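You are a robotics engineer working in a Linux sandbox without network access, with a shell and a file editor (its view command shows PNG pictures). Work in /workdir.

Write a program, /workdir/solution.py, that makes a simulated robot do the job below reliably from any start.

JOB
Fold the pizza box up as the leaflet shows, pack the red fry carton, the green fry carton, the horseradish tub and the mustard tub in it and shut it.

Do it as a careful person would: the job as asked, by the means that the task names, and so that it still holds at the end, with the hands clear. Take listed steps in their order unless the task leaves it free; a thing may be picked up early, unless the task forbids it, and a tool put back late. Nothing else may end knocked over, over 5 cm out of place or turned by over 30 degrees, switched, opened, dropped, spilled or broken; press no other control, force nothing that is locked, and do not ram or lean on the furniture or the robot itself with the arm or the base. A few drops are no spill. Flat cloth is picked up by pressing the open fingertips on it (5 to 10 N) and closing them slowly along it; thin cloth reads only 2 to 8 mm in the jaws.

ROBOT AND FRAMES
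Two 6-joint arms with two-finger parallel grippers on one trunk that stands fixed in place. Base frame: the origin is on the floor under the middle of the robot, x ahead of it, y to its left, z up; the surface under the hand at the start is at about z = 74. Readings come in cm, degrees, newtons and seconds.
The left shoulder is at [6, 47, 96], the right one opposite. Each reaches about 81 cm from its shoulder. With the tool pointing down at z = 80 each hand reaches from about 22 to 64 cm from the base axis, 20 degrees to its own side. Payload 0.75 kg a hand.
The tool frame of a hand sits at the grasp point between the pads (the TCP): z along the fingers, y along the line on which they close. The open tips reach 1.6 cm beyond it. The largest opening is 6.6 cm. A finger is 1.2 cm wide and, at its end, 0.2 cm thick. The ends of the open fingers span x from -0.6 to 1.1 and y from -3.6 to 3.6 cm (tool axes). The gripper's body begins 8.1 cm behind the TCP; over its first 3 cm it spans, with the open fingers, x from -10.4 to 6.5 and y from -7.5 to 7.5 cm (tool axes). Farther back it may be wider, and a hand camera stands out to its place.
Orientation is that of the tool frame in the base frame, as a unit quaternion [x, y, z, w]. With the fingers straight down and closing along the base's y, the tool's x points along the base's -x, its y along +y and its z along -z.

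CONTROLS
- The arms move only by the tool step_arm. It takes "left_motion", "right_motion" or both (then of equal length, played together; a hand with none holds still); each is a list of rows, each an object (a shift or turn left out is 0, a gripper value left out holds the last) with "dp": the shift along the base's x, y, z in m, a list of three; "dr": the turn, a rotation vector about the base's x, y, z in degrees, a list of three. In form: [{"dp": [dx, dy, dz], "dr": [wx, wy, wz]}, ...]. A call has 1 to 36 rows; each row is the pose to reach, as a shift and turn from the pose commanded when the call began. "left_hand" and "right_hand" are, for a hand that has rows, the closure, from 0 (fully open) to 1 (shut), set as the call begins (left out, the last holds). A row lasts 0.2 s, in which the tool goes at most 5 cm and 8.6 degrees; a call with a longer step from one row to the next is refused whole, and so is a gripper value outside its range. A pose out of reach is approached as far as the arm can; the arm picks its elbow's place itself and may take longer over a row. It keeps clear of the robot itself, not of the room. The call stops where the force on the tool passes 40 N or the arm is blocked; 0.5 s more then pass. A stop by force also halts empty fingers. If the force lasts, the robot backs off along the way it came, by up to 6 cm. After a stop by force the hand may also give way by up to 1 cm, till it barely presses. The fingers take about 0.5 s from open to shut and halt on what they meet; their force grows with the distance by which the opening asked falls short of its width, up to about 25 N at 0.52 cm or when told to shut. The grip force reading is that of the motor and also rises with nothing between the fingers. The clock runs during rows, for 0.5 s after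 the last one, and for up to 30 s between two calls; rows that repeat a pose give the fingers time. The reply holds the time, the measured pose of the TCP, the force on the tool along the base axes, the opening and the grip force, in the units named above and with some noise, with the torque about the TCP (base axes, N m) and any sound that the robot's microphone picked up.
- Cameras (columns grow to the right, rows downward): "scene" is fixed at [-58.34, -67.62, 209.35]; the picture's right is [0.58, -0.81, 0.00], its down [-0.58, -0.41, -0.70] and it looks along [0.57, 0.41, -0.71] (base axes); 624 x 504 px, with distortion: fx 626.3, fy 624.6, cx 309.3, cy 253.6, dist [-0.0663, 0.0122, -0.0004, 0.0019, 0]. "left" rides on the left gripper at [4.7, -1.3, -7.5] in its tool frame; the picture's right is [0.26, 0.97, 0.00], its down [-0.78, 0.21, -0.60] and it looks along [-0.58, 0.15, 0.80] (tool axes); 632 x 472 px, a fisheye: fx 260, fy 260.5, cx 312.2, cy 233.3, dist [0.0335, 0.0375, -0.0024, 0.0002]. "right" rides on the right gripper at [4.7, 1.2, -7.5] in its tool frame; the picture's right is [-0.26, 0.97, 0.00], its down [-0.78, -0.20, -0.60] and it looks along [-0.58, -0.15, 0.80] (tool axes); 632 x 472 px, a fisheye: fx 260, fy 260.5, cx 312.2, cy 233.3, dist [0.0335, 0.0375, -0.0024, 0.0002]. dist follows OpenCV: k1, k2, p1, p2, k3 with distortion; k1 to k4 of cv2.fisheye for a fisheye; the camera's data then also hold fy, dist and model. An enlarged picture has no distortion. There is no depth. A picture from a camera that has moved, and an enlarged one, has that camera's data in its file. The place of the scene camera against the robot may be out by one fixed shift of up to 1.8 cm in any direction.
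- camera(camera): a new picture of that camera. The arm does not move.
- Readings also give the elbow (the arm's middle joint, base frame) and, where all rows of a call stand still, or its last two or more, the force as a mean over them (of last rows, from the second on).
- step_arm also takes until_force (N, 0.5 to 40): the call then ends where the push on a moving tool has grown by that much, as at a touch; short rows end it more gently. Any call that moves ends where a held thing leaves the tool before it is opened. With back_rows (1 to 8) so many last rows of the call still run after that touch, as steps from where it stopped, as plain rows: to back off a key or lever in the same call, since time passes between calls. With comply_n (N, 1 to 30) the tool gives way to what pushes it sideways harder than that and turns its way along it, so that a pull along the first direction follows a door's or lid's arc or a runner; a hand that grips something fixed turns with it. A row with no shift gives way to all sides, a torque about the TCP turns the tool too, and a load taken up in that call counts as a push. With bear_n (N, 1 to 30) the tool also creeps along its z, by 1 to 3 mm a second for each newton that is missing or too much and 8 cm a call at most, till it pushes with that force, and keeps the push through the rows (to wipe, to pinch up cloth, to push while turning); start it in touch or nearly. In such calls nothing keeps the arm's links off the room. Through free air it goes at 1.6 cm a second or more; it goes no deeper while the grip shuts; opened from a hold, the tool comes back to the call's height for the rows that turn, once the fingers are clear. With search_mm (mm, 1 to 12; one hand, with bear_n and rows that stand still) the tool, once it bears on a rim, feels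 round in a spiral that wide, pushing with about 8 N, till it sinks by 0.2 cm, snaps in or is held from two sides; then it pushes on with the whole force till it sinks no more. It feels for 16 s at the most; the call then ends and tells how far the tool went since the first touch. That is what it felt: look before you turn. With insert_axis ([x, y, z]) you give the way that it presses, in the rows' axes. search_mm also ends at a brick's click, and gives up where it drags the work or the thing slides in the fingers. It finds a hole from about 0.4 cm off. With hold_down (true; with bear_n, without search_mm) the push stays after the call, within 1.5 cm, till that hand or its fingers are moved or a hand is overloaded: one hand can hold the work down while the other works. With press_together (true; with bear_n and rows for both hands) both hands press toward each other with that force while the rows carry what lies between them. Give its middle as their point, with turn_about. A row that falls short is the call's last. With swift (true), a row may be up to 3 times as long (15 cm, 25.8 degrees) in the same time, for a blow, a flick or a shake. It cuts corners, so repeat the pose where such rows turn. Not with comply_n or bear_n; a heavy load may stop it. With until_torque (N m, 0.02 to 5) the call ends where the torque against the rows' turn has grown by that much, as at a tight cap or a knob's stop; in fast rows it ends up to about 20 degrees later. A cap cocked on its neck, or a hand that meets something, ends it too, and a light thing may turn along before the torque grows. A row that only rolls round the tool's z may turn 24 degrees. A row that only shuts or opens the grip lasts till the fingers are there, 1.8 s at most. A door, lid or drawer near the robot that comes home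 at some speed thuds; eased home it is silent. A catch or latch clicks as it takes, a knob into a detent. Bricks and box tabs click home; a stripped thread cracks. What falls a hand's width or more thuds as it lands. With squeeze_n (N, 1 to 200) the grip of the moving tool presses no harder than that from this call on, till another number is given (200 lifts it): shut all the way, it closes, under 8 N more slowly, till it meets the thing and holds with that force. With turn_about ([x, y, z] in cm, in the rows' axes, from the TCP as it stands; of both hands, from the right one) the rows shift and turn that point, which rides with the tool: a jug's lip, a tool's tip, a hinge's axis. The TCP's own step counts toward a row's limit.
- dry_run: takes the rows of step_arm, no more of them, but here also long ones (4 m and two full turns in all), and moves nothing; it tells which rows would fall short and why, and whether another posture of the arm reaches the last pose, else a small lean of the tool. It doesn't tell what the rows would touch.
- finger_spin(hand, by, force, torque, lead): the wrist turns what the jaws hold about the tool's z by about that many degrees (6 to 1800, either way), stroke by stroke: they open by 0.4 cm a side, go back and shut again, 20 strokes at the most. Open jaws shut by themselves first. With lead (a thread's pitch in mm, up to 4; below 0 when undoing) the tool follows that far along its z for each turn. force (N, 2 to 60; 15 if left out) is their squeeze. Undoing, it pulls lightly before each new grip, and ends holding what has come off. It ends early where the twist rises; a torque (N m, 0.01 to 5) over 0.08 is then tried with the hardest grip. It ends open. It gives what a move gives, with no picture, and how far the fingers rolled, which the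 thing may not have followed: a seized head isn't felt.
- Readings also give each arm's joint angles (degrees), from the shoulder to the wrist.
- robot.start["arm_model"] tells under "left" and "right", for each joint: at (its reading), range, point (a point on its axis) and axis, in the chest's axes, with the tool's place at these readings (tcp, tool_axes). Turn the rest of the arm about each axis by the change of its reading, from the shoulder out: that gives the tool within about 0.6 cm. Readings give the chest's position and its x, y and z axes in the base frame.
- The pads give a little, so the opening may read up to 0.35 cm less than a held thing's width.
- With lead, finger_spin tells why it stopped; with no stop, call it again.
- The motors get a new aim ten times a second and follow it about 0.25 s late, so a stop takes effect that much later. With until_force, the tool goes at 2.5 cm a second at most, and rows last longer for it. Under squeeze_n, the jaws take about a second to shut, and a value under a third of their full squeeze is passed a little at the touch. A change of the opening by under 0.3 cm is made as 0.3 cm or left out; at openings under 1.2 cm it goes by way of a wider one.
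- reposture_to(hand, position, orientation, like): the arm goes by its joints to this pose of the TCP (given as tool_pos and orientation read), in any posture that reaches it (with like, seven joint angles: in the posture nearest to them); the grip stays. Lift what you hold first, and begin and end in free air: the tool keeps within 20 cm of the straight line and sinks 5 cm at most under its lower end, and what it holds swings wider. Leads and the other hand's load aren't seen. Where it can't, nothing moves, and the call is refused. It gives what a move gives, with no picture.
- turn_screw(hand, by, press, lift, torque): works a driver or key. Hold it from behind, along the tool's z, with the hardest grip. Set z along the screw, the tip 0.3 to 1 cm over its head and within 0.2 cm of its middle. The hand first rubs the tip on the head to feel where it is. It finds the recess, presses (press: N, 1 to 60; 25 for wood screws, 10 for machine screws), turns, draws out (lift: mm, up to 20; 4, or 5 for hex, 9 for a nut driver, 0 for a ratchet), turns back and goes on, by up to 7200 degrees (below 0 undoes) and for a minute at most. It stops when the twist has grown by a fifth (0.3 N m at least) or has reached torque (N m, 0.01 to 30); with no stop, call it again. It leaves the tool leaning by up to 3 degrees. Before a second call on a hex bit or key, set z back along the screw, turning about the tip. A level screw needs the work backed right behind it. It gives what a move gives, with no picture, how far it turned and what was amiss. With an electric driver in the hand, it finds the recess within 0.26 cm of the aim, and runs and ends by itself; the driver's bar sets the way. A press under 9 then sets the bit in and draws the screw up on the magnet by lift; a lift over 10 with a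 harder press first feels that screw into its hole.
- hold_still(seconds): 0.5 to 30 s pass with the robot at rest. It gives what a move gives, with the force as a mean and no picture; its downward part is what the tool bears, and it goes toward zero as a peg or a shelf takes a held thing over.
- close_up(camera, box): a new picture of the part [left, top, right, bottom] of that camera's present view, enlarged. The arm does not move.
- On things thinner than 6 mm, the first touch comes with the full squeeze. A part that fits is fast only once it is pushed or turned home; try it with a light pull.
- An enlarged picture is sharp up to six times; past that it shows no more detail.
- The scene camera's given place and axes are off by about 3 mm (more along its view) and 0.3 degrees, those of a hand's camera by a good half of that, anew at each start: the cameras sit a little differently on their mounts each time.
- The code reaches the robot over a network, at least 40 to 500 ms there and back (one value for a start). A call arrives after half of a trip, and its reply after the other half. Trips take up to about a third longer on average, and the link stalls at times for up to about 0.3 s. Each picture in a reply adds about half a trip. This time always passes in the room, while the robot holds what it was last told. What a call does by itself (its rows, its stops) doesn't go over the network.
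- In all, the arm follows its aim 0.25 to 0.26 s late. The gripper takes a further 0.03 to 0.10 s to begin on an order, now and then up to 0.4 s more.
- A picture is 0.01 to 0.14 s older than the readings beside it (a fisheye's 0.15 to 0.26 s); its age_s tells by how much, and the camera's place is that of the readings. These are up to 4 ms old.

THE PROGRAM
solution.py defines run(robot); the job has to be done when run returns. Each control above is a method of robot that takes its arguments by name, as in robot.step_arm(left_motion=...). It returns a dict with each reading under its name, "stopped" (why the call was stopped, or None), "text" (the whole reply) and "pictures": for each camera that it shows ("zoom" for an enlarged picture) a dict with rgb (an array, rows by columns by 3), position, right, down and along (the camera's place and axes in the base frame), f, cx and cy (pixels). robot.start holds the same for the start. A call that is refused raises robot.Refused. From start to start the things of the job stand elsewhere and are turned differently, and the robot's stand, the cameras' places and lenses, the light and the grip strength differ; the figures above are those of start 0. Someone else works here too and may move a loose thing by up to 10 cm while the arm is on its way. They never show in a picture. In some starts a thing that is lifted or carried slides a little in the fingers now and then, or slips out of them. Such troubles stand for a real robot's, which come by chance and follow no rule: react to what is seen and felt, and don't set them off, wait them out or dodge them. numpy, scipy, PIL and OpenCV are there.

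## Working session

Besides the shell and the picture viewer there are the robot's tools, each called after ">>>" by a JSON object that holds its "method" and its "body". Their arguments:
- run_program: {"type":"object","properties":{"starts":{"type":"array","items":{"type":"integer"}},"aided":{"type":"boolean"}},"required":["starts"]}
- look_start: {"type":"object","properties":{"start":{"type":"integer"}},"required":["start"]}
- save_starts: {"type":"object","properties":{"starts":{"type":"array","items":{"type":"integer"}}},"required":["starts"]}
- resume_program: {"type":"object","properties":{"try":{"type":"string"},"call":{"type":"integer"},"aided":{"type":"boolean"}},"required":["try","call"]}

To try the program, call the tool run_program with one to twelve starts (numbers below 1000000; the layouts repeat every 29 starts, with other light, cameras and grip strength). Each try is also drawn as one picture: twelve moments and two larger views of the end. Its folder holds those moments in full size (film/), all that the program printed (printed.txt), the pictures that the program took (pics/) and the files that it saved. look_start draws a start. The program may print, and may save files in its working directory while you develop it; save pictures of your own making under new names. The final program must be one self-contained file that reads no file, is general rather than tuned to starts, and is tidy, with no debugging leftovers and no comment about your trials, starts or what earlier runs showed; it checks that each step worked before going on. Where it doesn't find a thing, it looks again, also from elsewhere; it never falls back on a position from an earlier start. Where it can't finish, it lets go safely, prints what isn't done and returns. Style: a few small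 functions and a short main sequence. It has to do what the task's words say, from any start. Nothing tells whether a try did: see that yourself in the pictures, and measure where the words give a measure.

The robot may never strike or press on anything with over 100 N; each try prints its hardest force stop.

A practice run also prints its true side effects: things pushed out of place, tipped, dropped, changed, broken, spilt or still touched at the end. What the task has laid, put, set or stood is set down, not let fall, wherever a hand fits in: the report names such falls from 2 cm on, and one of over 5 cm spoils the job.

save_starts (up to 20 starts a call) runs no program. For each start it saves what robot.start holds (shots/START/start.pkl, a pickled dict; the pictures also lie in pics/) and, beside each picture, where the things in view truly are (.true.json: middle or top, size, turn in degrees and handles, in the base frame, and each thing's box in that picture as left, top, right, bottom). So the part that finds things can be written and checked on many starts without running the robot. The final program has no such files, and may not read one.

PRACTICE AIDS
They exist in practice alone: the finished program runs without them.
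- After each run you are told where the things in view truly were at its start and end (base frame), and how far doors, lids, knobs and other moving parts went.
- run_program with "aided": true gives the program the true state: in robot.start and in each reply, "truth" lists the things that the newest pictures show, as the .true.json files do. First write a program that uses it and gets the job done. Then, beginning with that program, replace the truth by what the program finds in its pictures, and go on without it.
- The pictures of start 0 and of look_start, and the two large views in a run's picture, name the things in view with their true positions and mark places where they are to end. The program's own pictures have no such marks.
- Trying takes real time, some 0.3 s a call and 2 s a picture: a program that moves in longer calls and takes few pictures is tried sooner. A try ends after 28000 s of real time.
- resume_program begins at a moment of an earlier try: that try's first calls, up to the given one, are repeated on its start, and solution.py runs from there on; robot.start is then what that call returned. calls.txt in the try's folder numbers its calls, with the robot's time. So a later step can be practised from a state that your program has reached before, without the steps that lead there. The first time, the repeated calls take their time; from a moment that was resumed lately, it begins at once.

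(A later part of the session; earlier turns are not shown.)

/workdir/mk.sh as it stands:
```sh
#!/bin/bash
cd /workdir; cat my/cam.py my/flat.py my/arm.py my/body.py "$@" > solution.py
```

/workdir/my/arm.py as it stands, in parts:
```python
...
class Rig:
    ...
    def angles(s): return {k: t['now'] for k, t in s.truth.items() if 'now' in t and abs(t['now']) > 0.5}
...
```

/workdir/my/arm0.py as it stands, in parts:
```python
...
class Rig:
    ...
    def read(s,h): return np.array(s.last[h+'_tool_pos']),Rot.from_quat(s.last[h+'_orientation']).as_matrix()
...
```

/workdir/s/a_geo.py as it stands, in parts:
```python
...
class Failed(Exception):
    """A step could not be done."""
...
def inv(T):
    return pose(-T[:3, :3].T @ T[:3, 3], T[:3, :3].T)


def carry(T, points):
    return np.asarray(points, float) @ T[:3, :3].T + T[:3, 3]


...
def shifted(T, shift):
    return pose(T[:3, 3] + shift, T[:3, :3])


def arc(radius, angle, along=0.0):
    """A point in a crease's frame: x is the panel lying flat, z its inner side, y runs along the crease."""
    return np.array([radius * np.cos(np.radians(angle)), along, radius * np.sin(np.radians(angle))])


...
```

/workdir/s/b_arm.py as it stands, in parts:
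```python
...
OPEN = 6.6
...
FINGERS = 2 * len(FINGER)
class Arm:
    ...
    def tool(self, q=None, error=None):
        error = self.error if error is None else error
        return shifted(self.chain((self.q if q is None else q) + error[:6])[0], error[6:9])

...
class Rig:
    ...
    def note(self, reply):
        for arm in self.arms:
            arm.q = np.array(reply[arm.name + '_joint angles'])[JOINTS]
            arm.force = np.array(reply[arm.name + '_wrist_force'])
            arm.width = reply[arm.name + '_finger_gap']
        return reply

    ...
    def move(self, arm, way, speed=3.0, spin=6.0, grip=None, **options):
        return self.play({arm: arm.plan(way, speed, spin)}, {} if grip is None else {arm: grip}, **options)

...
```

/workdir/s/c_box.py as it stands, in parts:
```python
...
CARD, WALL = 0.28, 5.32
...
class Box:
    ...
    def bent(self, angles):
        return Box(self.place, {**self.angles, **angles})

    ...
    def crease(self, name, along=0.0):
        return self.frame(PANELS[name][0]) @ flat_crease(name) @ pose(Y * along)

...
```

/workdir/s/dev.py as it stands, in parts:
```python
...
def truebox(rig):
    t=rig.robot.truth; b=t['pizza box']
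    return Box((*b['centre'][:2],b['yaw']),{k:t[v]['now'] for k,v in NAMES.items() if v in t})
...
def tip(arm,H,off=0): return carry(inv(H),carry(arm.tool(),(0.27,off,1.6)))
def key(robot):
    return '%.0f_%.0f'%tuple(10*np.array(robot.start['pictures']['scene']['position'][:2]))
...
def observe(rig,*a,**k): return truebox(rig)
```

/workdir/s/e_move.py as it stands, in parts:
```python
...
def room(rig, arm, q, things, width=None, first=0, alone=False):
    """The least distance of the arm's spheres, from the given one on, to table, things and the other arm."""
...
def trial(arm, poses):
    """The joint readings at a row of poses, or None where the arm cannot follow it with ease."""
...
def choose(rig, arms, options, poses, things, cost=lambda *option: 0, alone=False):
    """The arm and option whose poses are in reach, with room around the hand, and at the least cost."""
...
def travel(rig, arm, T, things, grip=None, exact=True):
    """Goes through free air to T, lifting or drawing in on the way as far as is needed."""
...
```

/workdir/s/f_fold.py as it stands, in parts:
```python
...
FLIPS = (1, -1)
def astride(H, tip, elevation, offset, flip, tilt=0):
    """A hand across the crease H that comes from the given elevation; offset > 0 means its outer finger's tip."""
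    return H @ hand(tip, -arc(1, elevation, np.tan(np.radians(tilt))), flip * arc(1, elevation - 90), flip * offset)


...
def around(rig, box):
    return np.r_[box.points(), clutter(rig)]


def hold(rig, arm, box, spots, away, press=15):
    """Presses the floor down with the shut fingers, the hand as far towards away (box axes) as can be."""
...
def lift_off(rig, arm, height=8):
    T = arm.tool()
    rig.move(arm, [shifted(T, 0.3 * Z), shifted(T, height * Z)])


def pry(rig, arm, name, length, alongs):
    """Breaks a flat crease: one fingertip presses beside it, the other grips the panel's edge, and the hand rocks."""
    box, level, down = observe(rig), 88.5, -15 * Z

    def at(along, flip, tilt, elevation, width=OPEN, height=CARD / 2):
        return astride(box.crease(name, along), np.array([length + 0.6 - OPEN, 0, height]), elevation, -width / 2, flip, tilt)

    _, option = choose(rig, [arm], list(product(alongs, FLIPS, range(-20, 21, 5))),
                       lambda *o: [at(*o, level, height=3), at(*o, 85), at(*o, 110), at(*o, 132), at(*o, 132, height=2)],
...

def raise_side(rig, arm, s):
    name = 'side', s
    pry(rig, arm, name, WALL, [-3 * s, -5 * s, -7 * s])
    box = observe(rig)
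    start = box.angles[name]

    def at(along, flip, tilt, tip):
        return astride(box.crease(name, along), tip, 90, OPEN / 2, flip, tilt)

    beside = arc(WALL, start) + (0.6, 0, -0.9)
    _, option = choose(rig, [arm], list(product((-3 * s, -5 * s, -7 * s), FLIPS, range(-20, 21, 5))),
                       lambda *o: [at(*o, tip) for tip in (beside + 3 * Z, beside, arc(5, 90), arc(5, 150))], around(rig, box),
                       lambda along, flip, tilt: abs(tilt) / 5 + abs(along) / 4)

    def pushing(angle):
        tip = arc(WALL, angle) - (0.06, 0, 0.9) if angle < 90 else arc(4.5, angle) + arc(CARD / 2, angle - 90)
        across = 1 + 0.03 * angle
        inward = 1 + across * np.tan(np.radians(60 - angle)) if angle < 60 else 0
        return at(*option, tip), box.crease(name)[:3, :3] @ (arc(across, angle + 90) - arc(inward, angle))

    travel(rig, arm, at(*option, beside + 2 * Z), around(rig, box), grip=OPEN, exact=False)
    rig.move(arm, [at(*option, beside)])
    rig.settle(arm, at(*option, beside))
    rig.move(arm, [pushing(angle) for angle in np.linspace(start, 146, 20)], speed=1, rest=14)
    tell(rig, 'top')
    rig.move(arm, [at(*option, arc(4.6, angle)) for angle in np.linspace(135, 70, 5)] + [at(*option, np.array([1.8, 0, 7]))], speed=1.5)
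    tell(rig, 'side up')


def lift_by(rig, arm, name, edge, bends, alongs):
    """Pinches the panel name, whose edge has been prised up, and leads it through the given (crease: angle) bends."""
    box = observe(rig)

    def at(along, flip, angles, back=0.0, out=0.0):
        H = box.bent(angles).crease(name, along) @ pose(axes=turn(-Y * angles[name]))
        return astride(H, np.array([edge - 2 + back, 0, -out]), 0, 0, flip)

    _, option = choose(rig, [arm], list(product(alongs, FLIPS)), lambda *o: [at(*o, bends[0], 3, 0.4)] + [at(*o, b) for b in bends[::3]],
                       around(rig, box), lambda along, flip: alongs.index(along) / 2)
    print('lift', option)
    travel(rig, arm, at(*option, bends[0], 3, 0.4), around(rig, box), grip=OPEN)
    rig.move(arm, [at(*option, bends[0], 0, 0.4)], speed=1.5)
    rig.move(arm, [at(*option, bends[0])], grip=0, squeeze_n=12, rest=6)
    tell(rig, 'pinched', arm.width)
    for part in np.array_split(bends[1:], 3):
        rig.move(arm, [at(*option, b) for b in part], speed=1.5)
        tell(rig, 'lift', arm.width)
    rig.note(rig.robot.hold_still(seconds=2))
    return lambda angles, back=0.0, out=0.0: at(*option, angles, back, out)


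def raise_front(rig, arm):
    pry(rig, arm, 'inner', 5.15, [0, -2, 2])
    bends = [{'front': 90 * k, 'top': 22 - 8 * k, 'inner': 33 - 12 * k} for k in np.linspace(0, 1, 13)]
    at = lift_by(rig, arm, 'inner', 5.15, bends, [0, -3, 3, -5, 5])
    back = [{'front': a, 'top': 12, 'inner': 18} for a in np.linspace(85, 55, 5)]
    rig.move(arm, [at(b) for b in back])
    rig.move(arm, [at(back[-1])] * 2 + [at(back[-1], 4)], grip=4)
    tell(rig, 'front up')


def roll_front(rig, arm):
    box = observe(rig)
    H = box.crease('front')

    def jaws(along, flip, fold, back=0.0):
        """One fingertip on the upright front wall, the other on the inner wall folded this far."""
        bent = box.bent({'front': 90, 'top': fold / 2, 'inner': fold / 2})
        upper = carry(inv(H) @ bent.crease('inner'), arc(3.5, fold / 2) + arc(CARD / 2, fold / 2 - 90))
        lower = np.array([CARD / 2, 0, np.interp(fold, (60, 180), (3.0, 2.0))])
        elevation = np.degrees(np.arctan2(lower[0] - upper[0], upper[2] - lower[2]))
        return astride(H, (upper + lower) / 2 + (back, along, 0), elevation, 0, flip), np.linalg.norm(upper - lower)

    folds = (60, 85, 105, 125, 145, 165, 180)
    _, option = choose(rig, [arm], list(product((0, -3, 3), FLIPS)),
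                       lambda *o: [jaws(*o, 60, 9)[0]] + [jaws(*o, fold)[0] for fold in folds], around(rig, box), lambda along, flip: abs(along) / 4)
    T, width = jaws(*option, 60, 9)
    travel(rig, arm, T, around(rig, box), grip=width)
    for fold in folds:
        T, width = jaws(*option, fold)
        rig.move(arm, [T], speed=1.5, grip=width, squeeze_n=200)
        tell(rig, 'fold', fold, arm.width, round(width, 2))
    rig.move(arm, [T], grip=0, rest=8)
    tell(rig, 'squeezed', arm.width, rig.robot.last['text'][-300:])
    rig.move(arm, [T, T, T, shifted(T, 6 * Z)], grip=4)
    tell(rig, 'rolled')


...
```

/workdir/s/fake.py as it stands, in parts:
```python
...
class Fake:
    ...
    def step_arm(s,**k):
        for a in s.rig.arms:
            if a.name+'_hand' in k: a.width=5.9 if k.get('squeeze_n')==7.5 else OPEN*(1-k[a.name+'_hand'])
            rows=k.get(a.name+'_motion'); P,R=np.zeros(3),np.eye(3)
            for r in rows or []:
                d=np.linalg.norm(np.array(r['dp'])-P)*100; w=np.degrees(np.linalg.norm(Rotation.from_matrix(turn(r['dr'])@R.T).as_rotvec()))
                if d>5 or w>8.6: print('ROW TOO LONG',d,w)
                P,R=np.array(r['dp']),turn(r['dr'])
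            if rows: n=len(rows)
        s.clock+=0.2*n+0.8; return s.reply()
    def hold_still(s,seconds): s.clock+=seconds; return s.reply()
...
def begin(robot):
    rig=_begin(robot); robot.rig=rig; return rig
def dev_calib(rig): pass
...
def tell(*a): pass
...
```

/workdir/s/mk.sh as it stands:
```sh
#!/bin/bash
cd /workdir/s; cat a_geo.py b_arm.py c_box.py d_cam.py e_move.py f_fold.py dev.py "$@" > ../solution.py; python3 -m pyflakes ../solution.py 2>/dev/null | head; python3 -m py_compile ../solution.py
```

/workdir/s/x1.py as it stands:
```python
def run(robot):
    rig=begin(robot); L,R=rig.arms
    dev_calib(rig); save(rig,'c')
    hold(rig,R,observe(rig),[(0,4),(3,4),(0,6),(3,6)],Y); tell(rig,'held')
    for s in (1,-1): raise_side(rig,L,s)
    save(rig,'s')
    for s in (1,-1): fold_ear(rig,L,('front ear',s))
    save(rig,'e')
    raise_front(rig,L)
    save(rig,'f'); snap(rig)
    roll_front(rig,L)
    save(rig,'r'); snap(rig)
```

View /workdir/start0/pics/000_scene.png

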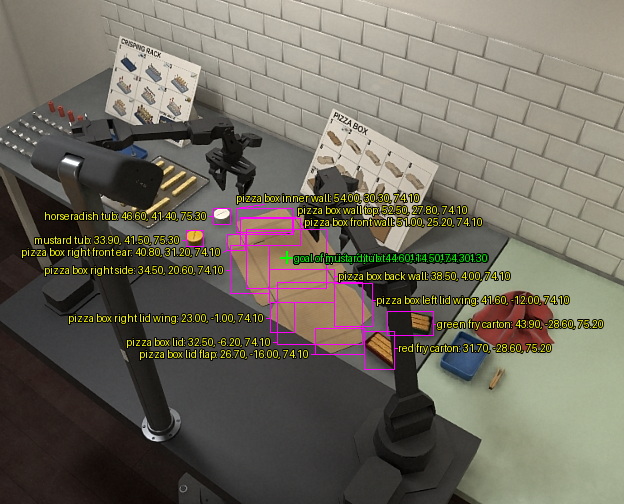

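```bash
cd /workdir/s && python3 - <<'E'
s=open('f_fold.py').read()
a=s.index('def pry('); b=s.index('def raise_side')
s=s[:a]+'''def pry(rig, arm, name, length, inset, alongs):
    """Breaks a flat crease: one fingertip presses beside it, the other grips the panel's edge, and the hand rocks."""
    box, level = observe(rig), 88.5

    def at(along, flip, tilt, elevation, width=OPEN, height=CARD / 2):
        return astride(box.crease(name, along), np.array([-inset, 0, height]), elevation, -width / 2, flip, tilt)

    _, option = choose(rig, [arm], list(product(alongs, FLIPS, range(-20, 21, 5))),
                       lambda *o: [at(*o, level, height=3), at(*o, 85), at(*o, 110), at(*o, 132), at(*o, 132, height=2)],
                       around(rig, box), lambda along, flip, tilt: abs(tilt) / 5 + alongs.index(along) / 2)
    print('pry', name, option)
    down = -15 * Z
    inward = down - 3.5 * box.crease(name)[:3, 0]
    for _ in range(4):
        travel(rig, arm, at(*option, level, height=2), around(rig, box), grip=OPEN)
        rig.move(arm, [at(*option, level, height=0.5), (at(*option, level), down)], speed=1)
        for top in (104, 130):
            rig.move(arm, [(at(*option, level, length + inset), inward)], grip=length - 0.7, squeeze_n=9, rest=6)
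            outer = carry(inv(box.crease(name)) @ arm.tool(), (0.27, option[1] * arm.width / 2, 1.6))[0]
            rock = [level + 1, level + 2, level + 4, level + 6, *np.arange(level + 8, top, 4), top]
            w = arm.width
            held = arm.width > length + 0.1 and rig.move(arm, [(at(*option, e, arm.width), inward) for e in rock], spin=5, rest=8)
            held = held and arm.width > length - 0.3
            tell(rig, 'pry', top, w, arm.width, outer.round(2), held)
            if not held:
                break
            if top < 130:
                rig.move(arm, [(at(*option, e), down) for e in (top, top, *np.linspace(top, level, 5))], spin=5, grip=OPEN)
        T = arm.tool()
        rig.move(arm, [T, T, shifted(T, 2 * Z)], grip=OPEN)
        if held:
            return
        level += 0.6 if outer > length else -0.6
        box = observe(rig)
    raise Failed('a panel would not come off the table')


'''+s[b:]
s=s.replace("pry(rig, arm, name, WALL, [-3 * s, -5 * s, -7 * s])","pry(rig, arm, name, WALL, 0.68, [-3 * s, -5 * s, -7 * s])")
s=s.replace("np.linspace(start, 146, 20)","np.linspace(start, 144, 20)")
a=s.index('def lift_by('); b=s.index('def roll_front')
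s=s[:a]+'''def raise_front(rig, arm):
    pry(rig, arm, 'inner', 5.15, 0.35, [0, -2, 2])
    tell(rig, 'pried')
    box = observe(rig)
    H, start = box.crease('front'), box.angles['inner'] + box.angles['top']
    edge = carry(inv(H) @ box.crease('inner'), arc(5.15, box.angles['inner']))

    def under(front, fold):
        """The point of the inner wall's outer face that the finger pushes on, and the push."""
        C = inv(H) @ box.bent({'front': front, 'top': fold / 2, 'inner': fold / 2}).crease('inner')
        return carry(C, arc(3.7, fold / 2) + arc(CARD / 2, fold / 2 - 90)), H[:3, :3] @ arc(1 + fold / 50, front + fold + 90)

    way = [(np.array([edge[0] + 0.8, 0, 0.2]), 0 * Z, 58), (np.array([edge[0] - 1, 0, 0.2]), 0 * Z, 58)]
    way += [(*under(front, start), max(58, front + start - 25)) for front in np.linspace(20, 90, 8)]
    way += [(*under(90, fold), 90) for fold in np.linspace(start, 135, 10)[1:]]

    def poses(along, flip, tilt):
        return [astride(H, tip + along * Y, elevation, OPEN / 2, flip, tilt) for tip, _, elevation in way]

    _, option = choose(rig, [arm], list(product((0, -3, 3), FLIPS, range(-20, 21, 10))), lambda *o: poses(*o)[::3],
                       around(rig, box), lambda along, flip, tilt: abs(along) / 4 + abs(tilt) / 10)
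    print('sweep', option)
    path = poses(*option)
    travel(rig, arm, shifted(path[0], 1.5 * Z), around(rig, box), grip=OPEN)
    steps = [(T, push) for T, (_, push, _) in zip(path, way)]
    for part in (steps[:2], steps[2:6], steps[6:10], steps[10:15], steps[15:]):
        rig.move(arm, part, speed=1.2, rest=2)
        tell(rig, 'sweep')
    rig.note(rig.robot.hold_still(seconds=3))
    rig.move(arm, path[:12:-1] + [shifted(path[13], 4 * Z)], speed=1.5)
    tell(rig, 'front up')


'''+s[b:]
open('f_fold.py','w').write(s)
f=open('fake.py').read().replace("k.get('squeeze_n')==7.5","k.get('squeeze_n')==9")
open('fake.py','w').write(f)
E
./mk.sh x1.py && python3 fake.py 5 7 9 24
```

```text
hold ((0, 6), 90, 35, 1)
pry ('side', 1) (-3, 1, 0)
pry ('side', -1) (7, 1, 10)
pry inner (0, 1, 0)
sweep (-3, 1, -10)
5 ok 190 cpu 3.7
hold ((0, 6), 90, 35, 1)
pry ('side', 1) (-3, 1, 0)
pry ('side', -1) (7, 1, 5)
pry inner (0, 1, 0)
sweep (-3, 1, -10)
7 ok 189 cpu 3.4
hold ((0, 6), 90, 35, 1)
pry ('side', 1) (-7, -1, -10)
pry ('side', -1) (7, 1, 10)
pry inner (0, 1, 0)
sweep (-3, 1, -10)
9 ok 186 cpu 3.4
hold ((3, 6), 105, 35, 1)
pry ('side', 1) (-5, 1, 0)
pry ('side', -1) (7, 1, 5)
pry inner (0, 1, 0)
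sweep (-3, 1, 0)
24 ok 188 cpu 3.3
```

>>> {"method": "run_program", "body": {"starts": [5,7,24], "aided": true}}

```text
start 5: the program crashed; ended at 154 s after 61 calls; force stops 0; side effects: fry box is still touched; picture: runs/035_start5/film.png
truly, at the start (base frame, cm): pizza box middle [41.1, 10.1, 74.1], turned -168.0 degrees; red fry carton middle [51.9, -34.3, 75.2], turned -29.0 degrees; pizza box inside top [41.2, 9.9, 74.3], turned -168.0 degrees; green fry carton middle [68.0, -22.2, 75.2], turned 116.0 degrees; horseradish tub middle [34.0, 35.9, 75.3], turned -116.0 degrees; mustard tub middle [47.6, 41.4, 75.3], turned 103.0 degrees; pizza box front wall middle [38.6, 22.1, 74.1], turned to -0.0 degrees (shut 90.0, open 0.0); pizza box wall top middle [38.0, 25.1, 74.1], turned to -0.0 degrees (shut 90.0, open 0.0); pizza box inner wall middle [37.4, 27.9, 74.1], turned to -0.0 degrees (shut 90.0, open 0.0); pizza box left front ear middle [50.2, 24.5, 74.1], turned to -0.0 degrees (shut 90.0, open 0.0); pizza box right front ear middle [27.1, 19.6, 74.1], turned to -0.0 degrees (shut 90.0, open 0.0); pizza box right back ear middle [32.1, -4.3, 74.1], turned to 0.0 degrees (shut 90.0, open 0.0); pizza box left side middle [52.7, 12.5, 74.1], turned to 0.0 degrees (shut 90.0, open 0.0); pizza box right lid wing middle [35.6, -16.1, 74.1], turned to 0.0 degrees (shut 90.0, open 0.0); pizza box right side middle [29.6, 7.6, 74.1], turned to 0.0 degrees (shut 90.0, open 0.0); pizza box back wall middle [43.7, -2.0, 74.1], turned to -0.0 degrees (shut 90.0, open 0.0)
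truly, at the end (base frame, cm): pizza box middle [41.0, 10.1, 74.1], turned -166.0 degrees; red fry carton middle [51.9, -34.3, 75.2], turned -29.0 degrees; pizza box inside top [41.1, 9.9, 74.3], turned -166.0 degrees; green fry carton middle [68.0, -22.2, 75.2], turned 116.0 degrees; horseradish tub middle [34.0, 35.9, 75.3], turned -116.0 degrees; mustard tub middle [47.6, 41.4, 75.3], turned 103.0 degrees; pizza box back wall middle [44.0, -1.9, 74.2], turned to 0.3 degrees (shut 90.0, open 0.0); pizza box left front ear middle [49.2, 24.7, 75.4], turned to -0.0 degrees (shut 90.0, open 0.0); pizza box left side middle [52.2, 12.8, 75.4], turned to 28.8 degrees (shut 90.0, open 0.0); pizza box right back ear middle [34.3, -4.2, 76.7], turned to -4.8 degrees (shut 90.0, open 0.0); pizza box right side middle [31.7, 7.8, 76.8], turned to 79.4 degrees (shut 90.0, open 0.0); pizza box front wall middle [38.1, 22.0, 74.2], turned to 0.4 degrees (shut 90.0, open 0.0); pizza box left back ear middle [55.1, 0.9, 75.4], turned to 0.1 degrees (shut 90.0, open 0.0); pizza box wall top middle [37.4, 24.9, 74.2], turned to -0.0 degrees (shut 90.0, open 0.0); pizza box inner wall middle [36.7, 27.8, 74.2], turned to -0.0 degrees (shut 90.0, open 0.0); pizza box lid middle [46.8, -13.4, 74.2], turned to -0.3 degrees (shut 90.0, open 0.0)
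truly, parts that move: pizza box front wall turns from 90 (shut) to 0 (open) degrees: -0 at the start, -0 to 0.4 on the way, 0.4 at the end; pizza box wall top turns from 90 (shut) to 0 (open) degrees: -0 at the start, -0 to -0 on the way, -0 at the end; pizza box inner wall turns from 90 (shut) to 0 (open) degrees: -0 at the start, -0 to -0 on the way, -0 at the end; pizza box left front ear turns from 90 (shut) to 0 (open) degrees: -0 at the start, -0 to -0 on the way, -0 at the end; pizza box right front ear turns from 90 (shut) to 0 (open) degrees: -0 at the start, -18.3 to -0 on the way, -5 at the end; pizza box right back ear turns from 90 (shut) to 0 (open) degrees: 0 at the start, -18.3 to 0.1 on the way, -4.8 at the end; pizza box left side turns from 90 (shut) to 0 (open) degrees: 0 at the start, 0 to 59.5 on the way, 28.8 at the end; pizza box right lid wing turns from 90 (shut) to 0 (open) degrees: 0 at the start, 0 to 0 on the way, 0 at the end
left [-0.3   0.49 -0.16 -1.36  1.34  0.05  0.03 -0.31  0.23  0.05  0.16 -0.13 -0.1  -0.06 -0.05]
right [ 0.7   0.38 -0.03 -3.18  0.96  0.19  0.16  0.32  0.01  0.21  0.06 -0.   -0.06  0.04  0.  ]
saved c 41_10 at call 9
hold ((0, 6), 90, 35, 1)
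[13 28s] held | 41.1 10.1 74.1 -168.0 
pry ('side', 1) (-3, 1, 0)
[17 43s] pry 104 5.82 5.75 5.21 True | 41.2 10.1 74.1 -168.0  S+=16
[20 53s] pry 130 5.82 5.53 5.15 True | 41.3 10.1 74.1 -168.0  S+=45
[26 68s] top | 41.5 10.1 74.1 -169.0  S+=143 FE+=-18 BE+=-18
[27 70s] side up | 41.5 10.1 74.1 -169.0  S+=80 FE+=-5 BE+=-5
pry ('side', -1) (7, 1, 10)
[33 87s] pry 104 6.1 4.68 5.2 False | 41.5 10.1 74.1 -169.0  S+=80 FE+=-5 BE+=-5
[40 101s] pry 104 5.81 5.74 5.16 True | 41.3 10.1 74.1 -168.0  S+=80 FE+=-5 BE+=-5 S-=17
[43 110s] pry 130 5.96 4.31 4.93 False | 41.3 10.1 74.1 -168.0  S+=80 FE+=-5 BE+=-5 S-=16
[50 126s] pry 104 5.63 5.47 4.77 True | 41.2 10.1 74.1 -167.0  S+=80 FE+=-5 BE+=-5 S-=34
[53 135s] pry 130 5.6 4.75 4.84 False | 41.1 10.1 74.1 -167.0  S+=79 FE+=-5 BE+=-5 S-=60
[60 151s] pry 104 5.75 4.58 5.18 False | 41.1 10.1 74.1 -166.0  S+=79 FE+=-5 BE+=-5 S-=45
Traceback (most recent call last):
  File "solution.py", line 672, in run
    for s in (1,-1): raise_side(rig,L,s)
                     ~~~~~~~~~~^^^^^^^^^
  File "solution.py", line 491, in raise_side
    pry(rig, arm, name, WALL, 0.68, [-3 * s, -5 * s, -7 * s])
    ~~~^^^^^^^^^^^^^^^^^^^^^^^^^^^^^^^^^^^^^^^^^^^^^^^^^^^^^^
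  File "solution.py", line 486, in pry
    raise Failed('a panel would not come off the table')
<run_path>.Failed: a panel would not come off the table

start 7: the program crashed; ended at 151 s after 60 calls; force stops 1, the hardest at 40 N; side effects: fry box is still touched; picture: runs/035_start7/film.png
truly, at the start (base frame, cm): pizza box middle [41.7, 9.4, 74.1], turned 177.0 degrees; red fry carton middle [42.0, -34.7, 75.2], turned 66.0 degrees; pizza box inside top [41.7, 9.3, 74.3], turned 177.0 degrees; green fry carton middle [73.6, -26.4, 75.2], turned -144.0 degrees; horseradish tub middle [42.8, 44.9, 75.3], turned 29.0 degrees; mustard tub middle [56.5, 46.0, 75.3], turned 98.0 degrees; pizza box right lid wing middle [29.8, -14.5, 74.1], turned to 0.0 degrees (shut 90.0, open 0.0); pizza box lid middle [40.6, -14.7, 74.1], turned to 0.0 degrees (shut 90.0, open 0.0); pizza box right back ear middle [29.4, -2.3, 74.1], turned to 0.0 degrees (shut 90.0, open 0.0); pizza box back wall middle [41.2, -2.9, 74.1], turned to -0.0 degrees (shut 90.0, open 0.0); pizza box right front ear middle [30.5, 22.2, 74.1], turned to -0.0 degrees (shut 90.0, open 0.0); pizza box right side middle [29.9, 10.0, 74.1], turned to 0.0 degrees (shut 90.0, open 0.0); pizza box lid flap middle [40.1, -26.0, 74.1], turned to 0.0 degrees (shut 90.0, open 0.0); pizza box front wall middle [42.3, 21.8, 74.1], turned to -0.0 degrees (shut 90.0, open 0.0); pizza box left lid wing middle [51.4, -15.5, 74.1], turned to 0.0 degrees (shut 90.0, open 0.0); pizza box wall top middle [42.4, 24.7, 74.1], turned to -0.0 degrees (shut 90.0, open 0.0)
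truly, at the end (base frame, cm): pizza box middle [40.6, 9.9, 74.1], turned 180.0 degrees; red fry carton middle [42.0, -34.7, 75.2], turned 66.0 degrees; pizza box inside top [40.6, 9.7, 74.3], turned 180.0 degrees; green fry carton middle [73.6, -26.4, 75.2], turned -144.0 degrees; horseradish tub middle [42.8, 44.9, 75.3], turned 29.0 degrees; mustard tub middle [56.5, 46.0, 75.3], turned 98.0 degrees; pizza box back wall middle [40.5, -2.4, 74.2], turned to 0.0 degrees (shut 90.0, open 0.0); pizza box left side middle [52.3, 9.9, 74.9], turned to 17.1 degrees (shut 90.0, open 0.0); pizza box left front ear middle [52.4, 22.1, 74.9], turned to 0.1 degrees (shut 90.0, open 0.0); pizza box left back ear middle [52.2, -2.4, 74.9], turned to 0.0 degrees (shut 90.0, open 0.0); pizza box front wall middle [40.7, 22.2, 74.2], turned to 0.3 degrees (shut 90.0, open 0.0); pizza box right back ear middle [28.9, -2.3, 75.1], turned to 0.1 degrees (shut 90.0, open 0.0); pizza box right side middle [29.0, 10.0, 75.1], turned to 21.7 degrees (shut 90.0, open 0.0); pizza box wall top middle [40.7, 25.2, 74.2], turned to -0.1 degrees (shut 90.0, open 0.0); pizza box inner wall middle [40.7, 28.2, 74.2], turned to -0.0 degrees (shut 90.0, open 0.0); pizza box lid middle [40.5, -14.2, 74.2], turned to -0.0 degrees (shut 90.0, open 0.0)
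truly, parts that move: pizza box right lid wing turns from 90 (shut) to 0 (open) degrees: 0 at the start, 0 to 0 on the way, 0 at the end; pizza box lid turns from 90 (shut) to 0 (open) degrees: 0 at the start, -0.2 to 0 on the way, -0 at the end; pizza box right back ear turns from 90 (shut) to 0 (open) degrees: 0 at the start, 0 to 0.1 on the way, 0.1 at the end; pizza box back wall turns from 90 (shut) to 0 (open) degrees: -0 at the start, -0 to 0.2 on the way, 0 at the end; pizza box right front ear turns from 90 (shut) to 0 (open) degrees: -0 at the start, -0 to -0 on the way, 0 at the end; pizza box right side turns from 90 (shut) to 0 (open) degrees: 0 at the start, 0 to 47.2 on the way, 21.7 at the end; pizza box lid flap turns from 90 (shut) to 0 (open) degrees: 0 at the start, 0 to 0 on the way, 0 at the end; pizza box front wall turns from 90 (shut) to 0 (open) degrees: -0 at the start, -0 to 0.3 on the way, 0.3 at the end
left [ 0.49  0.24 -0.28 -1.25  1.11  2.22  0.41  0.   -0.07  0.05 -0.    0.06 -0.17 -0.04 -0.04]
right [ 0.84 -0.11 -0.18 -2.73  1.36 -1.46  0.1   0.29  0.05 -0.14  0.05  0.03 -0.01  0.07  0.07]
saved c 42_9 at call 9
hold ((0, 6), 90, 35, 1)
[13 30s] held | 41.7 9.5 74.1 177.0 
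pry ('side', 1) (-3, 1, 0)
[18 47s] pry 104 5.75 4.49 5.14 False | 41.8 9.5 74.1 177.0 
[24 61s] pry 104 5.75 5.68 5.17 True | 41.8 9.5 74.1 177.0  S+=17
[27 70s] pry 130 5.87 5.54 5.1 True | 41.9 9.4 74.1 177.0  S+=47
STOP stopped in row 1 (left hand): the force on the tool passed its limit at 40 N (the readings are from after the 
[33 85s] top | 43.0 9.3 74.1 175.0  S+=22
[34 87s] side up | 43.0 9.3 74.1 175.0  S+=22
pry ('side', -1) (5, -1, 20)
[40 100s] pry 104 5.98 4.55 5.09 False | 42.8 9.4 74.1 175.0  S+=22
[46 114s] pry 104 5.87 4.74 5.1 False | 42.1 9.6 74.1 176.0  S+=22
[51 126s] pry 104 5.93 4.74 5.18 False | 41.6 9.8 74.1 177.0  S+=22
[56 139s] pry 104 5.89 5.77 5.32 True | 41.1 9.9 74.1 179.0  S+=22 S-=17
[59 148s] pry 130 5.54 4.95 5.09 False | 40.8 10.0 74.1 179.0  S+=22 S-=40
Traceback (most recent call last):
  File "solution.py", line 672, in run
    for s in (1,-1): raise_side(rig,L,s)
                     ~~~~~~~~~~^^^^^^^^^
  File "solution.py", line 491, in raise_side
    pry(rig, arm, name, WALL, 0.68, [-3 * s, -5 * s, -7 * s])
    ~~~^^^^^^^^^^^^^^^^^^^^^^^^^^^^^^^^^^^^^^^^^^^^^^^^^^^^^^
  File "solution.py", line 486, in pry
    raise Failed('a panel would not come off the table')
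<run_path>.Failed: a panel would not come off the table

start 24: the program crashed; ended at 71 s after 29 calls; force stops 1, the hardest at 43 N; side effects: fry box is still touched; picture: runs/035_start24/film.png
truly, at the start (base frame, cm): pizza box middle [39.2, 9.2, 74.1], turned 168.0 degrees; red fry carton middle [39.9, -34.8, 75.2], turned -78.0 degrees; pizza box inside top [39.2, 9.0, 74.3], turned 168.0 degrees; green fry carton middle [66.6, -32.6, 75.2], turned 164.0 degrees; horseradish tub middle [51.6, 45.3, 75.3], turned 72.0 degrees; mustard tub middle [32.6, 43.8, 75.3], turned -73.0 degrees; pizza box lid middle [34.0, -14.4, 74.1], turned to 0.0 degrees (shut 90.0, open 0.0); pizza box back wall middle [36.6, -2.9, 74.1], turned to -0.0 degrees (shut 90.0, open 0.0); pizza box right lid wing middle [23.4, -12.4, 74.1], turned to 0.0 degrees (shut 90.0, open 0.0); pizza box right back ear middle [25.1, -0.2, 74.1], turned to 0.0 degrees (shut 90.0, open 0.0); pizza box left lid wing middle [44.5, -17.1, 74.1], turned to 0.0 degrees (shut 90.0, open 0.0); pizza box left back ear middle [48.1, -5.3, 74.1], turned to 0.0 degrees (shut 90.0, open 0.0); pizza box inner wall middle [43.2, 27.0, 74.1], turned to -0.0 degrees (shut 90.0, open 0.0); pizza box wall top middle [42.5, 24.1, 74.1], turned to -0.0 degrees (shut 90.0, open 0.0); pizza box lid flap middle [31.6, -25.5, 74.1], turned to 0.0 degrees (shut 90.0, open 0.0); pizza box front wall middle [41.9, 21.2, 74.1], turned to -0.0 degrees (shut 90.0, open 0.0)
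truly, at the end (base frame, cm): pizza box middle [40.5, 8.6, 74.1], turned 163.0 degrees; red fry carton middle [39.9, -34.8, 75.2], turned -78.0 degrees; pizza box inside top [40.5, 8.4, 74.3], turned 163.0 degrees; green fry carton middle [66.6, -32.6, 75.2], turned 164.0 degrees; horseradish tub middle [51.6, 45.3, 75.3], turned 72.0 degrees; mustard tub middle [32.6, 43.8, 75.3], turned -73.0 degrees; pizza box back wall middle [37.0, -3.3, 74.1], turned to 0.0 degrees (shut 90.0, open 0.0); pizza box right back ear middle [25.9, 0.1, 75.2], turned to 0.1 degrees (shut 90.0, open 0.0); pizza box right side middle [29.4, 11.9, 75.2], turned to 22.8 degrees (shut 90.0, open 0.0); pizza box right front ear middle [32.9, 23.6, 75.2], turned to 0.0 degrees (shut 90.0, open 0.0); pizza box front wall middle [44.1, 20.4, 74.2], turned to 0.0 degrees (shut 90.0, open 0.0); pizza box wall top middle [44.9, 23.2, 74.2], turned to -0.0 degrees (shut 90.0, open 0.0); pizza box left back ear middle [48.3, -6.6, 74.2], turned to 0.1 degrees (shut 90.0, open 0.0); pizza box left side middle [51.9, 5.2, 74.2], turned to 0.0 degrees (shut 90.0, open 0.0); pizza box lid middle [33.6, -14.6, 74.1], turned to -0.0 degrees (shut 90.0, open 0.0); pizza box inner wall middle [45.8, 26.0, 74.2], turned to -0.0 degrees (shut 90.0, open 0.0)
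truly, parts that move: pizza box lid turns from 90 (shut) to 0 (open) degrees: 0 at the start, -0.1 to 0 on the way, -0 at the end; pizza box back wall turns from 90 (shut) to 0 (open) degrees: -0 at the start, -0 to 0.2 on the way, 0 at the end; pizza box right lid wing turns from 90 (shut) to 0 (open) degrees: 0 at the start, 0 to 0 on the way, 0 at the end; pizza box right back ear turns from 90 (shut) to 0 (open) degrees: 0 at the start, 0 to 0.1 on the way, 0.1 at the end; pizza box left lid wing turns from 90 (shut) to 0 (open) degrees: 0 at the start, 0 to 0 on the way, 0 at the end; pizza box left back ear turns from 90 (shut) to 0 (open) degrees: 0 at the start, 0 to 0.1 on the way, 0.1 at the end; pizza box inner wall turns from 90 (shut) to 0 (open) degrees: -0 at the start, -0 to -0 on the way, -0 at the end; pizza box wall top turns from 90 (shut) to 0 (open) degrees: -0 at the start, -0 to -0 on the way, -0 at the end
left [-0.4   0.43 -0.15  0.45 -1.21 -1.97 -0.66 -0.    0.24 -0.05  0.02 -0.03  0.09 -0.04 -0.02]
right [ 0.08 -0.23 -0.12  1.34  0.57  2.13  0.55 -0.35 -0.28  0.17  0.06  0.15 -0.12  0.12  0.07]
saved c 39_9 at call 9
hold ((3, 6), 105, 35, 1)
[13 28s] held | 39.2 9.2 74.1 168.0 
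pry ('side', 1) (-5, 1, 0)
[19 45s] pry 104 5.91 5.85 5.32 True | 39.3 9.1 74.1 167.0  S+=17
[22 54s] pry 130 5.91 5.57 5.17 True | 39.4 9.1 74.1 167.0  S+=48
STOP stopped in row 2 (left hand): the force on the tool passed its limit at 43 N (the readings are from after the 
[28 68s] top | 40.5 8.6 74.1 163.0  S+=23
[29 71s] side up | 40.5 8.6 74.1 163.0  S+=23
Traceback (most recent call last):
  File "solution.py", line 672, in run
    for s in (1,-1): raise_side(rig,L,s)
                     ~~~~~~~~~~^^^^^^^^^
  File "solution.py", line 491, in raise_side
    pry(rig, arm, name, WALL, 0.68, [-3 * s, -5 * s, -7 * s])
    ~~~^^^^^^^^^^^^^^^^^^^^^^^^^^^^^^^^^^^^^^^^^^^^^^^^^^^^^^
  File "solution.py", line 459, in pry
    _, option = choose(rig, [arm], list(product(alongs, FLIPS, range(-20, 21, 5))),
                ~~~~~~^^^^^^^^^^^^^^^^^^^^^^^^^^^^^^^^^^^^^^^^^^^^^^^^^^^^^^^^^^^^^
  File "solution.py", line 366, in choose
    raise Failed('no posture reaches the work')
<run_path>.Failed: no posture reaches the work
```

```bash
cd /workdir/my && wc -l e*.py x.py; for f in e3 e4 e5 e6 e7; do echo "#### $f"; head -c 1500 $f.py; echo; done
```

```text
   16 e1.py
   10 e10.py
   17 e2.py
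   18 e3.py
   19 e4.py
   20 e5.py
   15 e6.py
   17 e7.py
   16 e8.py
    6 e9.py
   35 x.py
  189 total
#### e3
def run(robot):
    g=Rig(robot); B=g.box(); views={a:[] for a in g.arms}
    def rep(a,T=None,pic=None):
        q,C,n,rms=sight(g,a,B,pic)
        pred=gap(a.eye()@inv(a.mount),C@inv(a.mount))
        print(a.name,n,round(rms,2),'pred err',pred,'place err',None if T is None else gap(T,a.tool()),g.n)
        if n>50:
            views[a].append((q,C)); r=calibrate(a,views[a])
    for a in g.arms: rep(a,pic=robot.start['pictures'][a.name])
    x=B[0,3]-6
    g.move({g.R:pose((35,-30,100),DOWN)})
    for p,r in [((x,15,88),(0,0,0)),((x,15,86),(0,0,-70)),((x,22,84),(-30,0,0)),((x+6,10,84),(-20,-30,0)),((x+4,20,86),(0,0,-130)),((x+6,20,83),(0,20,0)),((x,5,81),(-40,0,-30)),((x+8,15,82),(0,0,20))]:
        T=pose(p,turn(r)@DOWN); g.place({g.L:T}); rep(g.L,T)
    g.move({g.L:pose((38,40,100),DOWN)})
    for p,r in [((x,-10,88),(0,0,0)),((x,-10,86),(0,0,70)),((x,5,84),(30,0,0)),((x+6,-5,84),(20,-30,0)),((x-3,-10,86),(0,0,130)),((x,-18,83),(0,20,0)),((x,10,81),(45,0,20)),((x+4,-10,82),(0,0,-20))]:
        T=pose(p,turn(r)@DOWN); g.place({g.R:T}); rep(g.R,T)
    for a in g.arms: print(a.name,calibrate(a,views[a]).std(0),a.error)
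    pickle.dump(([views[a] for a in g.arms],{k:v for k,v in robot.start.items()}),open('log.pkl','wb'))

#### e4
def run(robot):
    g=Rig(robot); calib_all(g,robot); B=g.box(); L,R=g.arms
    try: save(g,'c5')
    except Exception as e: print(e)
    hold=lambda z: B@hand((0,7,z),lean(-15,-35),(1,0,0))
    g.place({R:hold(3)},grip={R:1.0})
    for z in (1,0.3,-0.5,-1.5,-2.5):
        g.move({R:hold(z)},v=1); st(g,B,z,(R,0))
    f=lambda x,z: B@hand((x,-5,z),lean(10,20),(-1,0,0),3.3)
    g.place({L:f(-15.3,3)},grip={L:0.0}); st(g,B,'above',(L,3.3))
    for z in (1,0,-0.7):
        g.move({L:f(-15.3,z)},v=1); st(g,B,z,(L,3.3))
    for x in (-14.6,-14.2,-13.9):
        g.move({L:f(x,-0.5)},v=0.3); st(g,B,x,(L,3.3))
    snap(g,B,(-10,-3,3),10); g.look(L)
    for a in (0,5,10,20,30,45,60,75):
        r=4.75; g.move({L:f(-9.15-r*np.cos(np.radians(a)),r*np.sin(np.radians(a)))},v=0.3); st(g,B,a,(L,3.3))
        if a in (20,60): snap(g,B,(-10,-3,3),10)
    g.move({L:f(-17,6)},v=1); snap(g,B); st(g,B,'end',(L,3.3))

#### e5
def run(robot):
    g=load(robot,'c5'); L,R=g.arms; log=[]; rng=np.random.default_rng(0)
    for lv,rv_ in (((0,0),(0,0)),((15,-30),(20,30))):
        f=lambda d,r=(0,0,0):{L:nudge(hand((54,32,74),lean(*lv),(0,1,0)),np.r_[d,r]),R:nudge(hand((37,-30,74),lean(*rv_),(0,1,0)),np.r_[d,r])}
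        g.place(f((0,0,3)),grip={L:1.,R:1.})
        g.move({a:(T,np.array([0,0,-8.])) for a,T in f((0,0,0.3)).items()},v=1)
        for k in range(14):
            d=np.r_[rng.uniform(-4,4,2),rng.uniform(-16,-6)]
            r=g.move({a:(T,d) for a,T in f((0,0,0.3),rng.uniform(-1.5,1.5,3)).items()},v=1,rest=4)
            for a in g.arms:
                qc=a.qc; J=a.chain(a.q)[1].copy(); J[:3]*=180/np.pi
                w=np.r_[r.get(a.name+'_mean force',a.force),100*np.array(r[a.name+'_ft_torque'])]
                log.append((a.name,a.q-qc,J.T@w,w,tipof(a),d))
        g.move(f((0,0,4)),v=1)
    for n in ('left','right'):
        X=np.array([l[1] for l in log if l[0]==n]);Y=np.array([l[2] for l in log if l[0]==n])
        for j in range(6):
            A=np.c_[X[:,j],np.arange(28)<14,np.arange(28)>=14]; x=np.linalg.lstsq(A,Y[:,j],rcond=None)[0]; print(n,j,x,'res',np.std(A@x-Y[:,j]).round(1),'range',X[:,j].min().round(1),X[:,j].max().round(1))
    for l in log[::5]: print(l[0],l[3],l[4],l[5])
    pickle.dump(log,open('log.pkl','wb'))

#### e6
def run(robot):
    g=load(robot,'c5'); L,R=g.arms; a=L
    f=lambda z: hand((54,32,74+z),lean(0,0),(0,1,0))
    def sweep(j,steps):
        q0=a.qc.copy()
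        for d in steps:
            qc=q0+np.eye(6)[j]*d; T=a.chain(qc)[0]; dd=gap(a.sent,T); a.sent=T
            r=g.note(robot.step_arm(left_motion=[{'dp':(dd[:3]/100).tolist(),'dr':dd[3:].tolist()}]*5))
            J=a.chain(a.q)[1].copy(); J[:3]*=180/np.pi
            w=np.r_[r['left_mean force'],100*np.array(r['left_ft_torque'])]
            print(j,d,a.q-qc,(J.T@w).round(0),w[:3],tipof(a))
    g.place({L:f(5)},grip={L:1.})
    sweep(1,[0.5,1,1.5,1,0.5,0,-0.5,0])
    g.move({L:f(2)}); g.move({L:(f(0),np.array([0,0,-12.]))},v=1)
    sweep(1,[0,0.5,1,0.5,0,-0.5,0]); sweep(4,[1,2,1,0,-1,0]); sweep(3,[1,0,-1,0])

#### e7
def run(robot):
    g=load(robot,'c5'); L,R=g.arms; B=g.box()
    hold=lambda z: B@hand((0,5,z),lean(-15,-30),(1,0,0))
    g.place({R:hold(3)},grip={R:1.0})
    g.move({R:[hold(0.6),(hold(0.28),np.array([0,0,-18.]))]},v=1); st(g,B,'hold',(R,0))
    for tilt,push in ((-25,8),(0,8),(15,12)):
        B=g.box(); print('tilt',tilt,push)
        f=lambda x,z: B@hand((x,-3,z),lean(tilt,10),(-1,0,0),3.3)
        if tilt<=0: f=lambda x,z: B@hand((x,-3,z),lean(tilt,10),(-1,0,0),0.0)
        y=3.3 if tilt>0 else -0.2
        g.place({L:f(-15.3,3)},grip={L:0.0 if tilt>0 else 1.0})
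        dn=np.array([0,0,-4.]); P=B[:3,0]*push
        g.move({L:[f(-15.3,0.5),(f(-15.3,0),dn)]},v=1); st(g,B,0,(L,y))
        g.move({L:[(f(-14.5,0),dn),(f(-14.3,0),dn+P)]},v=0.3); st(g,B,'push',(L,y))
        for z in (0,0.2,0.4,0.8,1.5):
            g.move({L:(f(-14.3,z),P)},v=0.3); st(g,B,z,(L,y))
        g.move({L:f(-16,4)},v=1); st(g,B,'end',(L,y))
```

```bash
cd /workdir/runs && grep -l "^tilt" */printed.txt; for f in $(grep -l "^tilt" */printed.txt | head -2); do echo "## $f"; cut -c1-170 $f | head -40; done; cat ../my/e8.py ../my/e9.py ../my/e10.py | cut -c1-200
```

```text
018_start5/printed.txt
## 018_start5/printed.txt
hold r [-0.21  4.95  0.68] F[ 2.65  1.89 24.8 ] box [41.1, 10.1, 74.1] -168.0 0 {}
tilt -25 8
0 l [-15.04  -2.94  -0.02] F[ 9.26 -9.33 10.3 ] box [41.1, 10.1, 74.1] -168.0 0 {}
push l [-14.49  -3.     0.1 ] F[-17.91   6.16   0.4 ] box [41.1, 10.1, 74.1] -168.0 0 {}
0 l [-14.38  -3.07   0.1 ] F[-18.64   6.11  -2.7 ] box [41.1, 10.1, 74.1] -168.0 0 {}
0.2 l [-14.15  -3.18   0.17] F[-14.09   4.43  -1.3 ] box [41.0, 10.1, 74.1] -168.0 0 {}
0.4 l [-14.06  -3.21   0.21] F[-13.18   1.47  -2.9 ] box [40.9, 10.1, 74.1] -167.0 0 {}
0.8 l [-13.93  -3.35   0.22] F[-13.33   0.28  -1.5 ] box [40.9, 10.1, 74.1] -167.0 0 {}
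1.5 l [-11.47  -1.48   0.42] F[-8.38  7.71 -3.6 ] box [40.8, 10.1, 74.1] -167.0 0 {}
end l [-15.86  -3.31   3.21] F[ 0.25 -0.77 -5.5 ] box [40.8, 10.1, 74.1] -167.0 0 {}
tilt 0 8
0 l [-14.99  -3.12   0.04] F[ 9.39 -9.56 10.8 ] box [40.8, 10.1, 74.1] -167.0 0 {}
push l [-14.23  -3.05   0.12] F[-18.63   3.79   0.6 ] box [40.8, 10.1, 74.1] -167.0 0 {}
0 l [-14.1   -3.12   0.07] F[-23.06   5.94   0.2 ] box [40.7, 10.1, 74.1] -167.0 0 {}
0.2 l [-13.97  -3.35   0.05] F[-12.34  -3.21  -1.9 ] box [40.6, 10.1, 74.1] -166.0 0 {}
0.4 l [-13.91  -3.39   0.14] F[-14.35  -1.72  -2.7 ] box [40.5, 10.1, 74.1] -166.0 0 {}
0.8 l [-13.89  -3.53   0.13] F[-20.58   4.65  -5.2 ] box [40.5, 10.1, 74.1] -166.0 0 {}
1.5 l [-13.82  -3.52   0.71] F[-21.3    5.53  -5.1 ] box [40.5, 10.1, 74.1] -166.0 0 {'left side': 6.6}
end l [-15.98  -3.03   3.99] F[ 11.86 -10.43   2.2 ] box [40.4, 10.1, 74.1] -165.0 0 {}
tilt 15 12
0 l [-15.29  -3.14   0.08] F[ 1.85 -0.81  5.3 ] box [40.4, 10.2, 74.1] -165.0 0 {}
STOP stopped in row 7 (right hand): the force on the tool passed its limit at 40 N (the readings are from after the stop); the commanded pose is now the measured one
push l [-13.82  -3.     0.16] F[ 9.19 -8.57  1.5 ] box [39.6, 10.2, 74.1] -162.0 0 {}
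0 l [-8.9   0.3   0.65] F[-10.23  11.65  -4.5 ] box [39.8, 10.4, 74.1] -162.0 0 {}
0.2 l [-8.69  0.18  0.76] F[-2.39  2.3  -5.  ] box [39.8, 10.4, 74.1] -162.0 0 {}
0.4 l [-8.62  0.08  0.86] F[-3.46  3.31 -5.  ] box [39.8, 10.4, 74.1] -162.0 0 {}
0.8 l [-8.61  0.14  1.25] F[-1.98  3.43 -5.  ] box [39.8, 10.4, 74.1] -162.0 0 {}
1.5 l [-8.51  0.1   1.8 ] F[ 0.43 -0.32 -4.3 ] box [39.8, 10.4, 74.1] -162.0 0 {}
end l [-16.93  -2.51   5.8 ] F[ 11.72 -11.11   1.6 ] box [39.8, 10.4, 74.1] -162.0 0 {}
def run(robot):
    g=load(robot,'w5'); L,R=g.arms; B=g.box()
    def f(a,z=0.28,gapw=6.6,x=2.2):
        return B@hand((x-9.15,-4,z),turn((0,a,0))@[0,0,-1],(-1,0,0),-gapw/2)
    def s(tag):
        Bi=inv(g.box())
        print(tag,carry(Bi,tipof(L,-L.opening/2)),'Fz',L.force[2],'gap',L.opening,g.last['left_grasp_force'],g.truth['pizza box']['centre'],g.angles())
    dn=np.array([0,0,-14.])
    g.move({L:[f(0,1.5,x=0.5),f(0,1.5),f(0,0.6),(f(0),dn)]},v=1); s('anchor')
    def go(a0,a1,g0,g1):
        g.move({L:[(f(a,gapw=w),dn) for a,w in zip(np.linspace(a0,a1,4)[1:],np.linspace(g0,g1,4)[1:])]},grip={L:1-g1/6.6},v=2,w=5,squeeze_n=200); s((a1,g1))
    for wait in (0,4,12):
        go(0,20,6.6,5); go(20,45,5,3.5); go(45,45,3.5,2.5); go(45,45,2.5,1.7)
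        if wait: g.note(robot.hold_still(seconds=wait)); g.n+=1
        go(45,30,1.7,4); go(30,0,4,6.6)
    snap(g,B,(-10,-3,3),10)
def run(robot):
    g=load(robot,'a5'); L,R=g.arms; B=g.box()
    sweep2(g,L,lambda: hinge(g.box(),(9.15,-4),(1,0,0)),'right side',-1)
    sweep2(g,L,lambda: hinge(g.box(),(-9.15,-4),(-1,0,0)),'left side',1)
    save(g,'b5')
    snap(g,g.box())
def run(robot):
    g=load(robot,'c5'); L,R=g.arms; sc=g.look('scene'); out=[]
    p=np.array([42,25,88.]); v=unit((p-sc['position'])*[1,1,0]); side=np.cross(v,[0,0,1])
    vv=unit(p-sc['position']); d=unit(np.cross(side,vv))*-1; d=d if d[2]<0 else -d
    for c in (v,side):
        T=hand(p,d,c)
        if L.solve(T@pose(R=Rz(180)),L.goal)[1]<0.1 and abs(L.solve(T@pose(R=Rz(180)),L.goal)[0][5])<abs(L.solve(T,L.goal)[0][5]): T=T@pose(R=Rz(180))
        g.move({L:T},rest=2,grip={L:0.7})
        z=snap(g,L.tool(),(0,0,-10),15); out.append((z,L.tool(),L.opening,L.chain(L.q)[2]))
    pickle.dump(out,open('/workdir/my/handpics.pkl','wb'))
```

```bash
cd /workdir/s && cat > x2.py <<'E'
def run(robot):
    rig=begin(robot); L,R=rig.arms
    dev_calib(rig); rng=np.random.default_rng(int(rig.key.replace('_','')))
    hold(rig,R,observe(rig),[(0,5)],Y); log=open('log.txt','w')
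    for n in range(28):
        s=(1,-1)[n%2]; flip=1
        A=rng.choice([4,6,8,10]); e=rng.choice([72,78,84]); D=rng.choice([3,6]); along=rng.choice([-3,0,3])
        box=observe(rig); H=box.crease(('side',s),along*s); set0=box.angles['side',s]
        for tilt in (0,5,-5,10,-10,15,-15,20,-20):
            at=lambda p: astride(H,np.array(p,float),e,OPEN/2,flip,tilt)
            Q=trial(L,[at((6,0,2)),at((6,0,0)),at((5,0,1))])
            if Q is not None and min(room(rig,L,q,around(rig,box),OPEN,FINGERS) for q in Q)>0: break
        else: print('no reach',s,along,e,file=log); continue
        F=lambda a,up: H[:3,:3]@(-a,0,up); tp=lambda: tip(L,H,flip*3.3)[[0,2]]
        try:
            travel(rig,L,at((WALL+0.7,0,1.5)),around(rig,box),grip=OPEN)
            rig.move(L,[(at((WALL+0.7,0,-0.14)),F(0,-D))],speed=0.7); a=tp()
            ok=rig.move(L,[(at((WALL,0,-0.14)),F(3,-D)),(at((WALL,0,-0.14)),F(A,-2))],speed=0.4,rest=1); b=tp(); f=H[:3,:3].T@L.force
            if ok: ok=rig.move(L,[(at(arc(WALL,k)-(0,0,0.14)),F(A,1)) for k in (0,2,4,6,8,10,12)],rest=2); c=tp()
            now=truebox(rig)
            print(s,'A',A,'e',e,'D',D,'al',along,'t',tilt,'set',set0,a,b,f.round(),c,ok,'ANG',now.angles['side',s],'drift',(now.place-box.place).round(1),file=log,flush=True)
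            T=L.tool(); rig.move(L,[shifted(T,H[:3,0]*1),shifted(T,H[:3,0]*1.5+2*Z)])
        except Failed as x: print(x,file=log)
        if R.adrift: lift_off(rig,R); hold(rig,R,observe(rig),[(0,5)],Y)
    lift_off(rig,R)
E
./mk.sh x2.py
```

```text
(no output)
```

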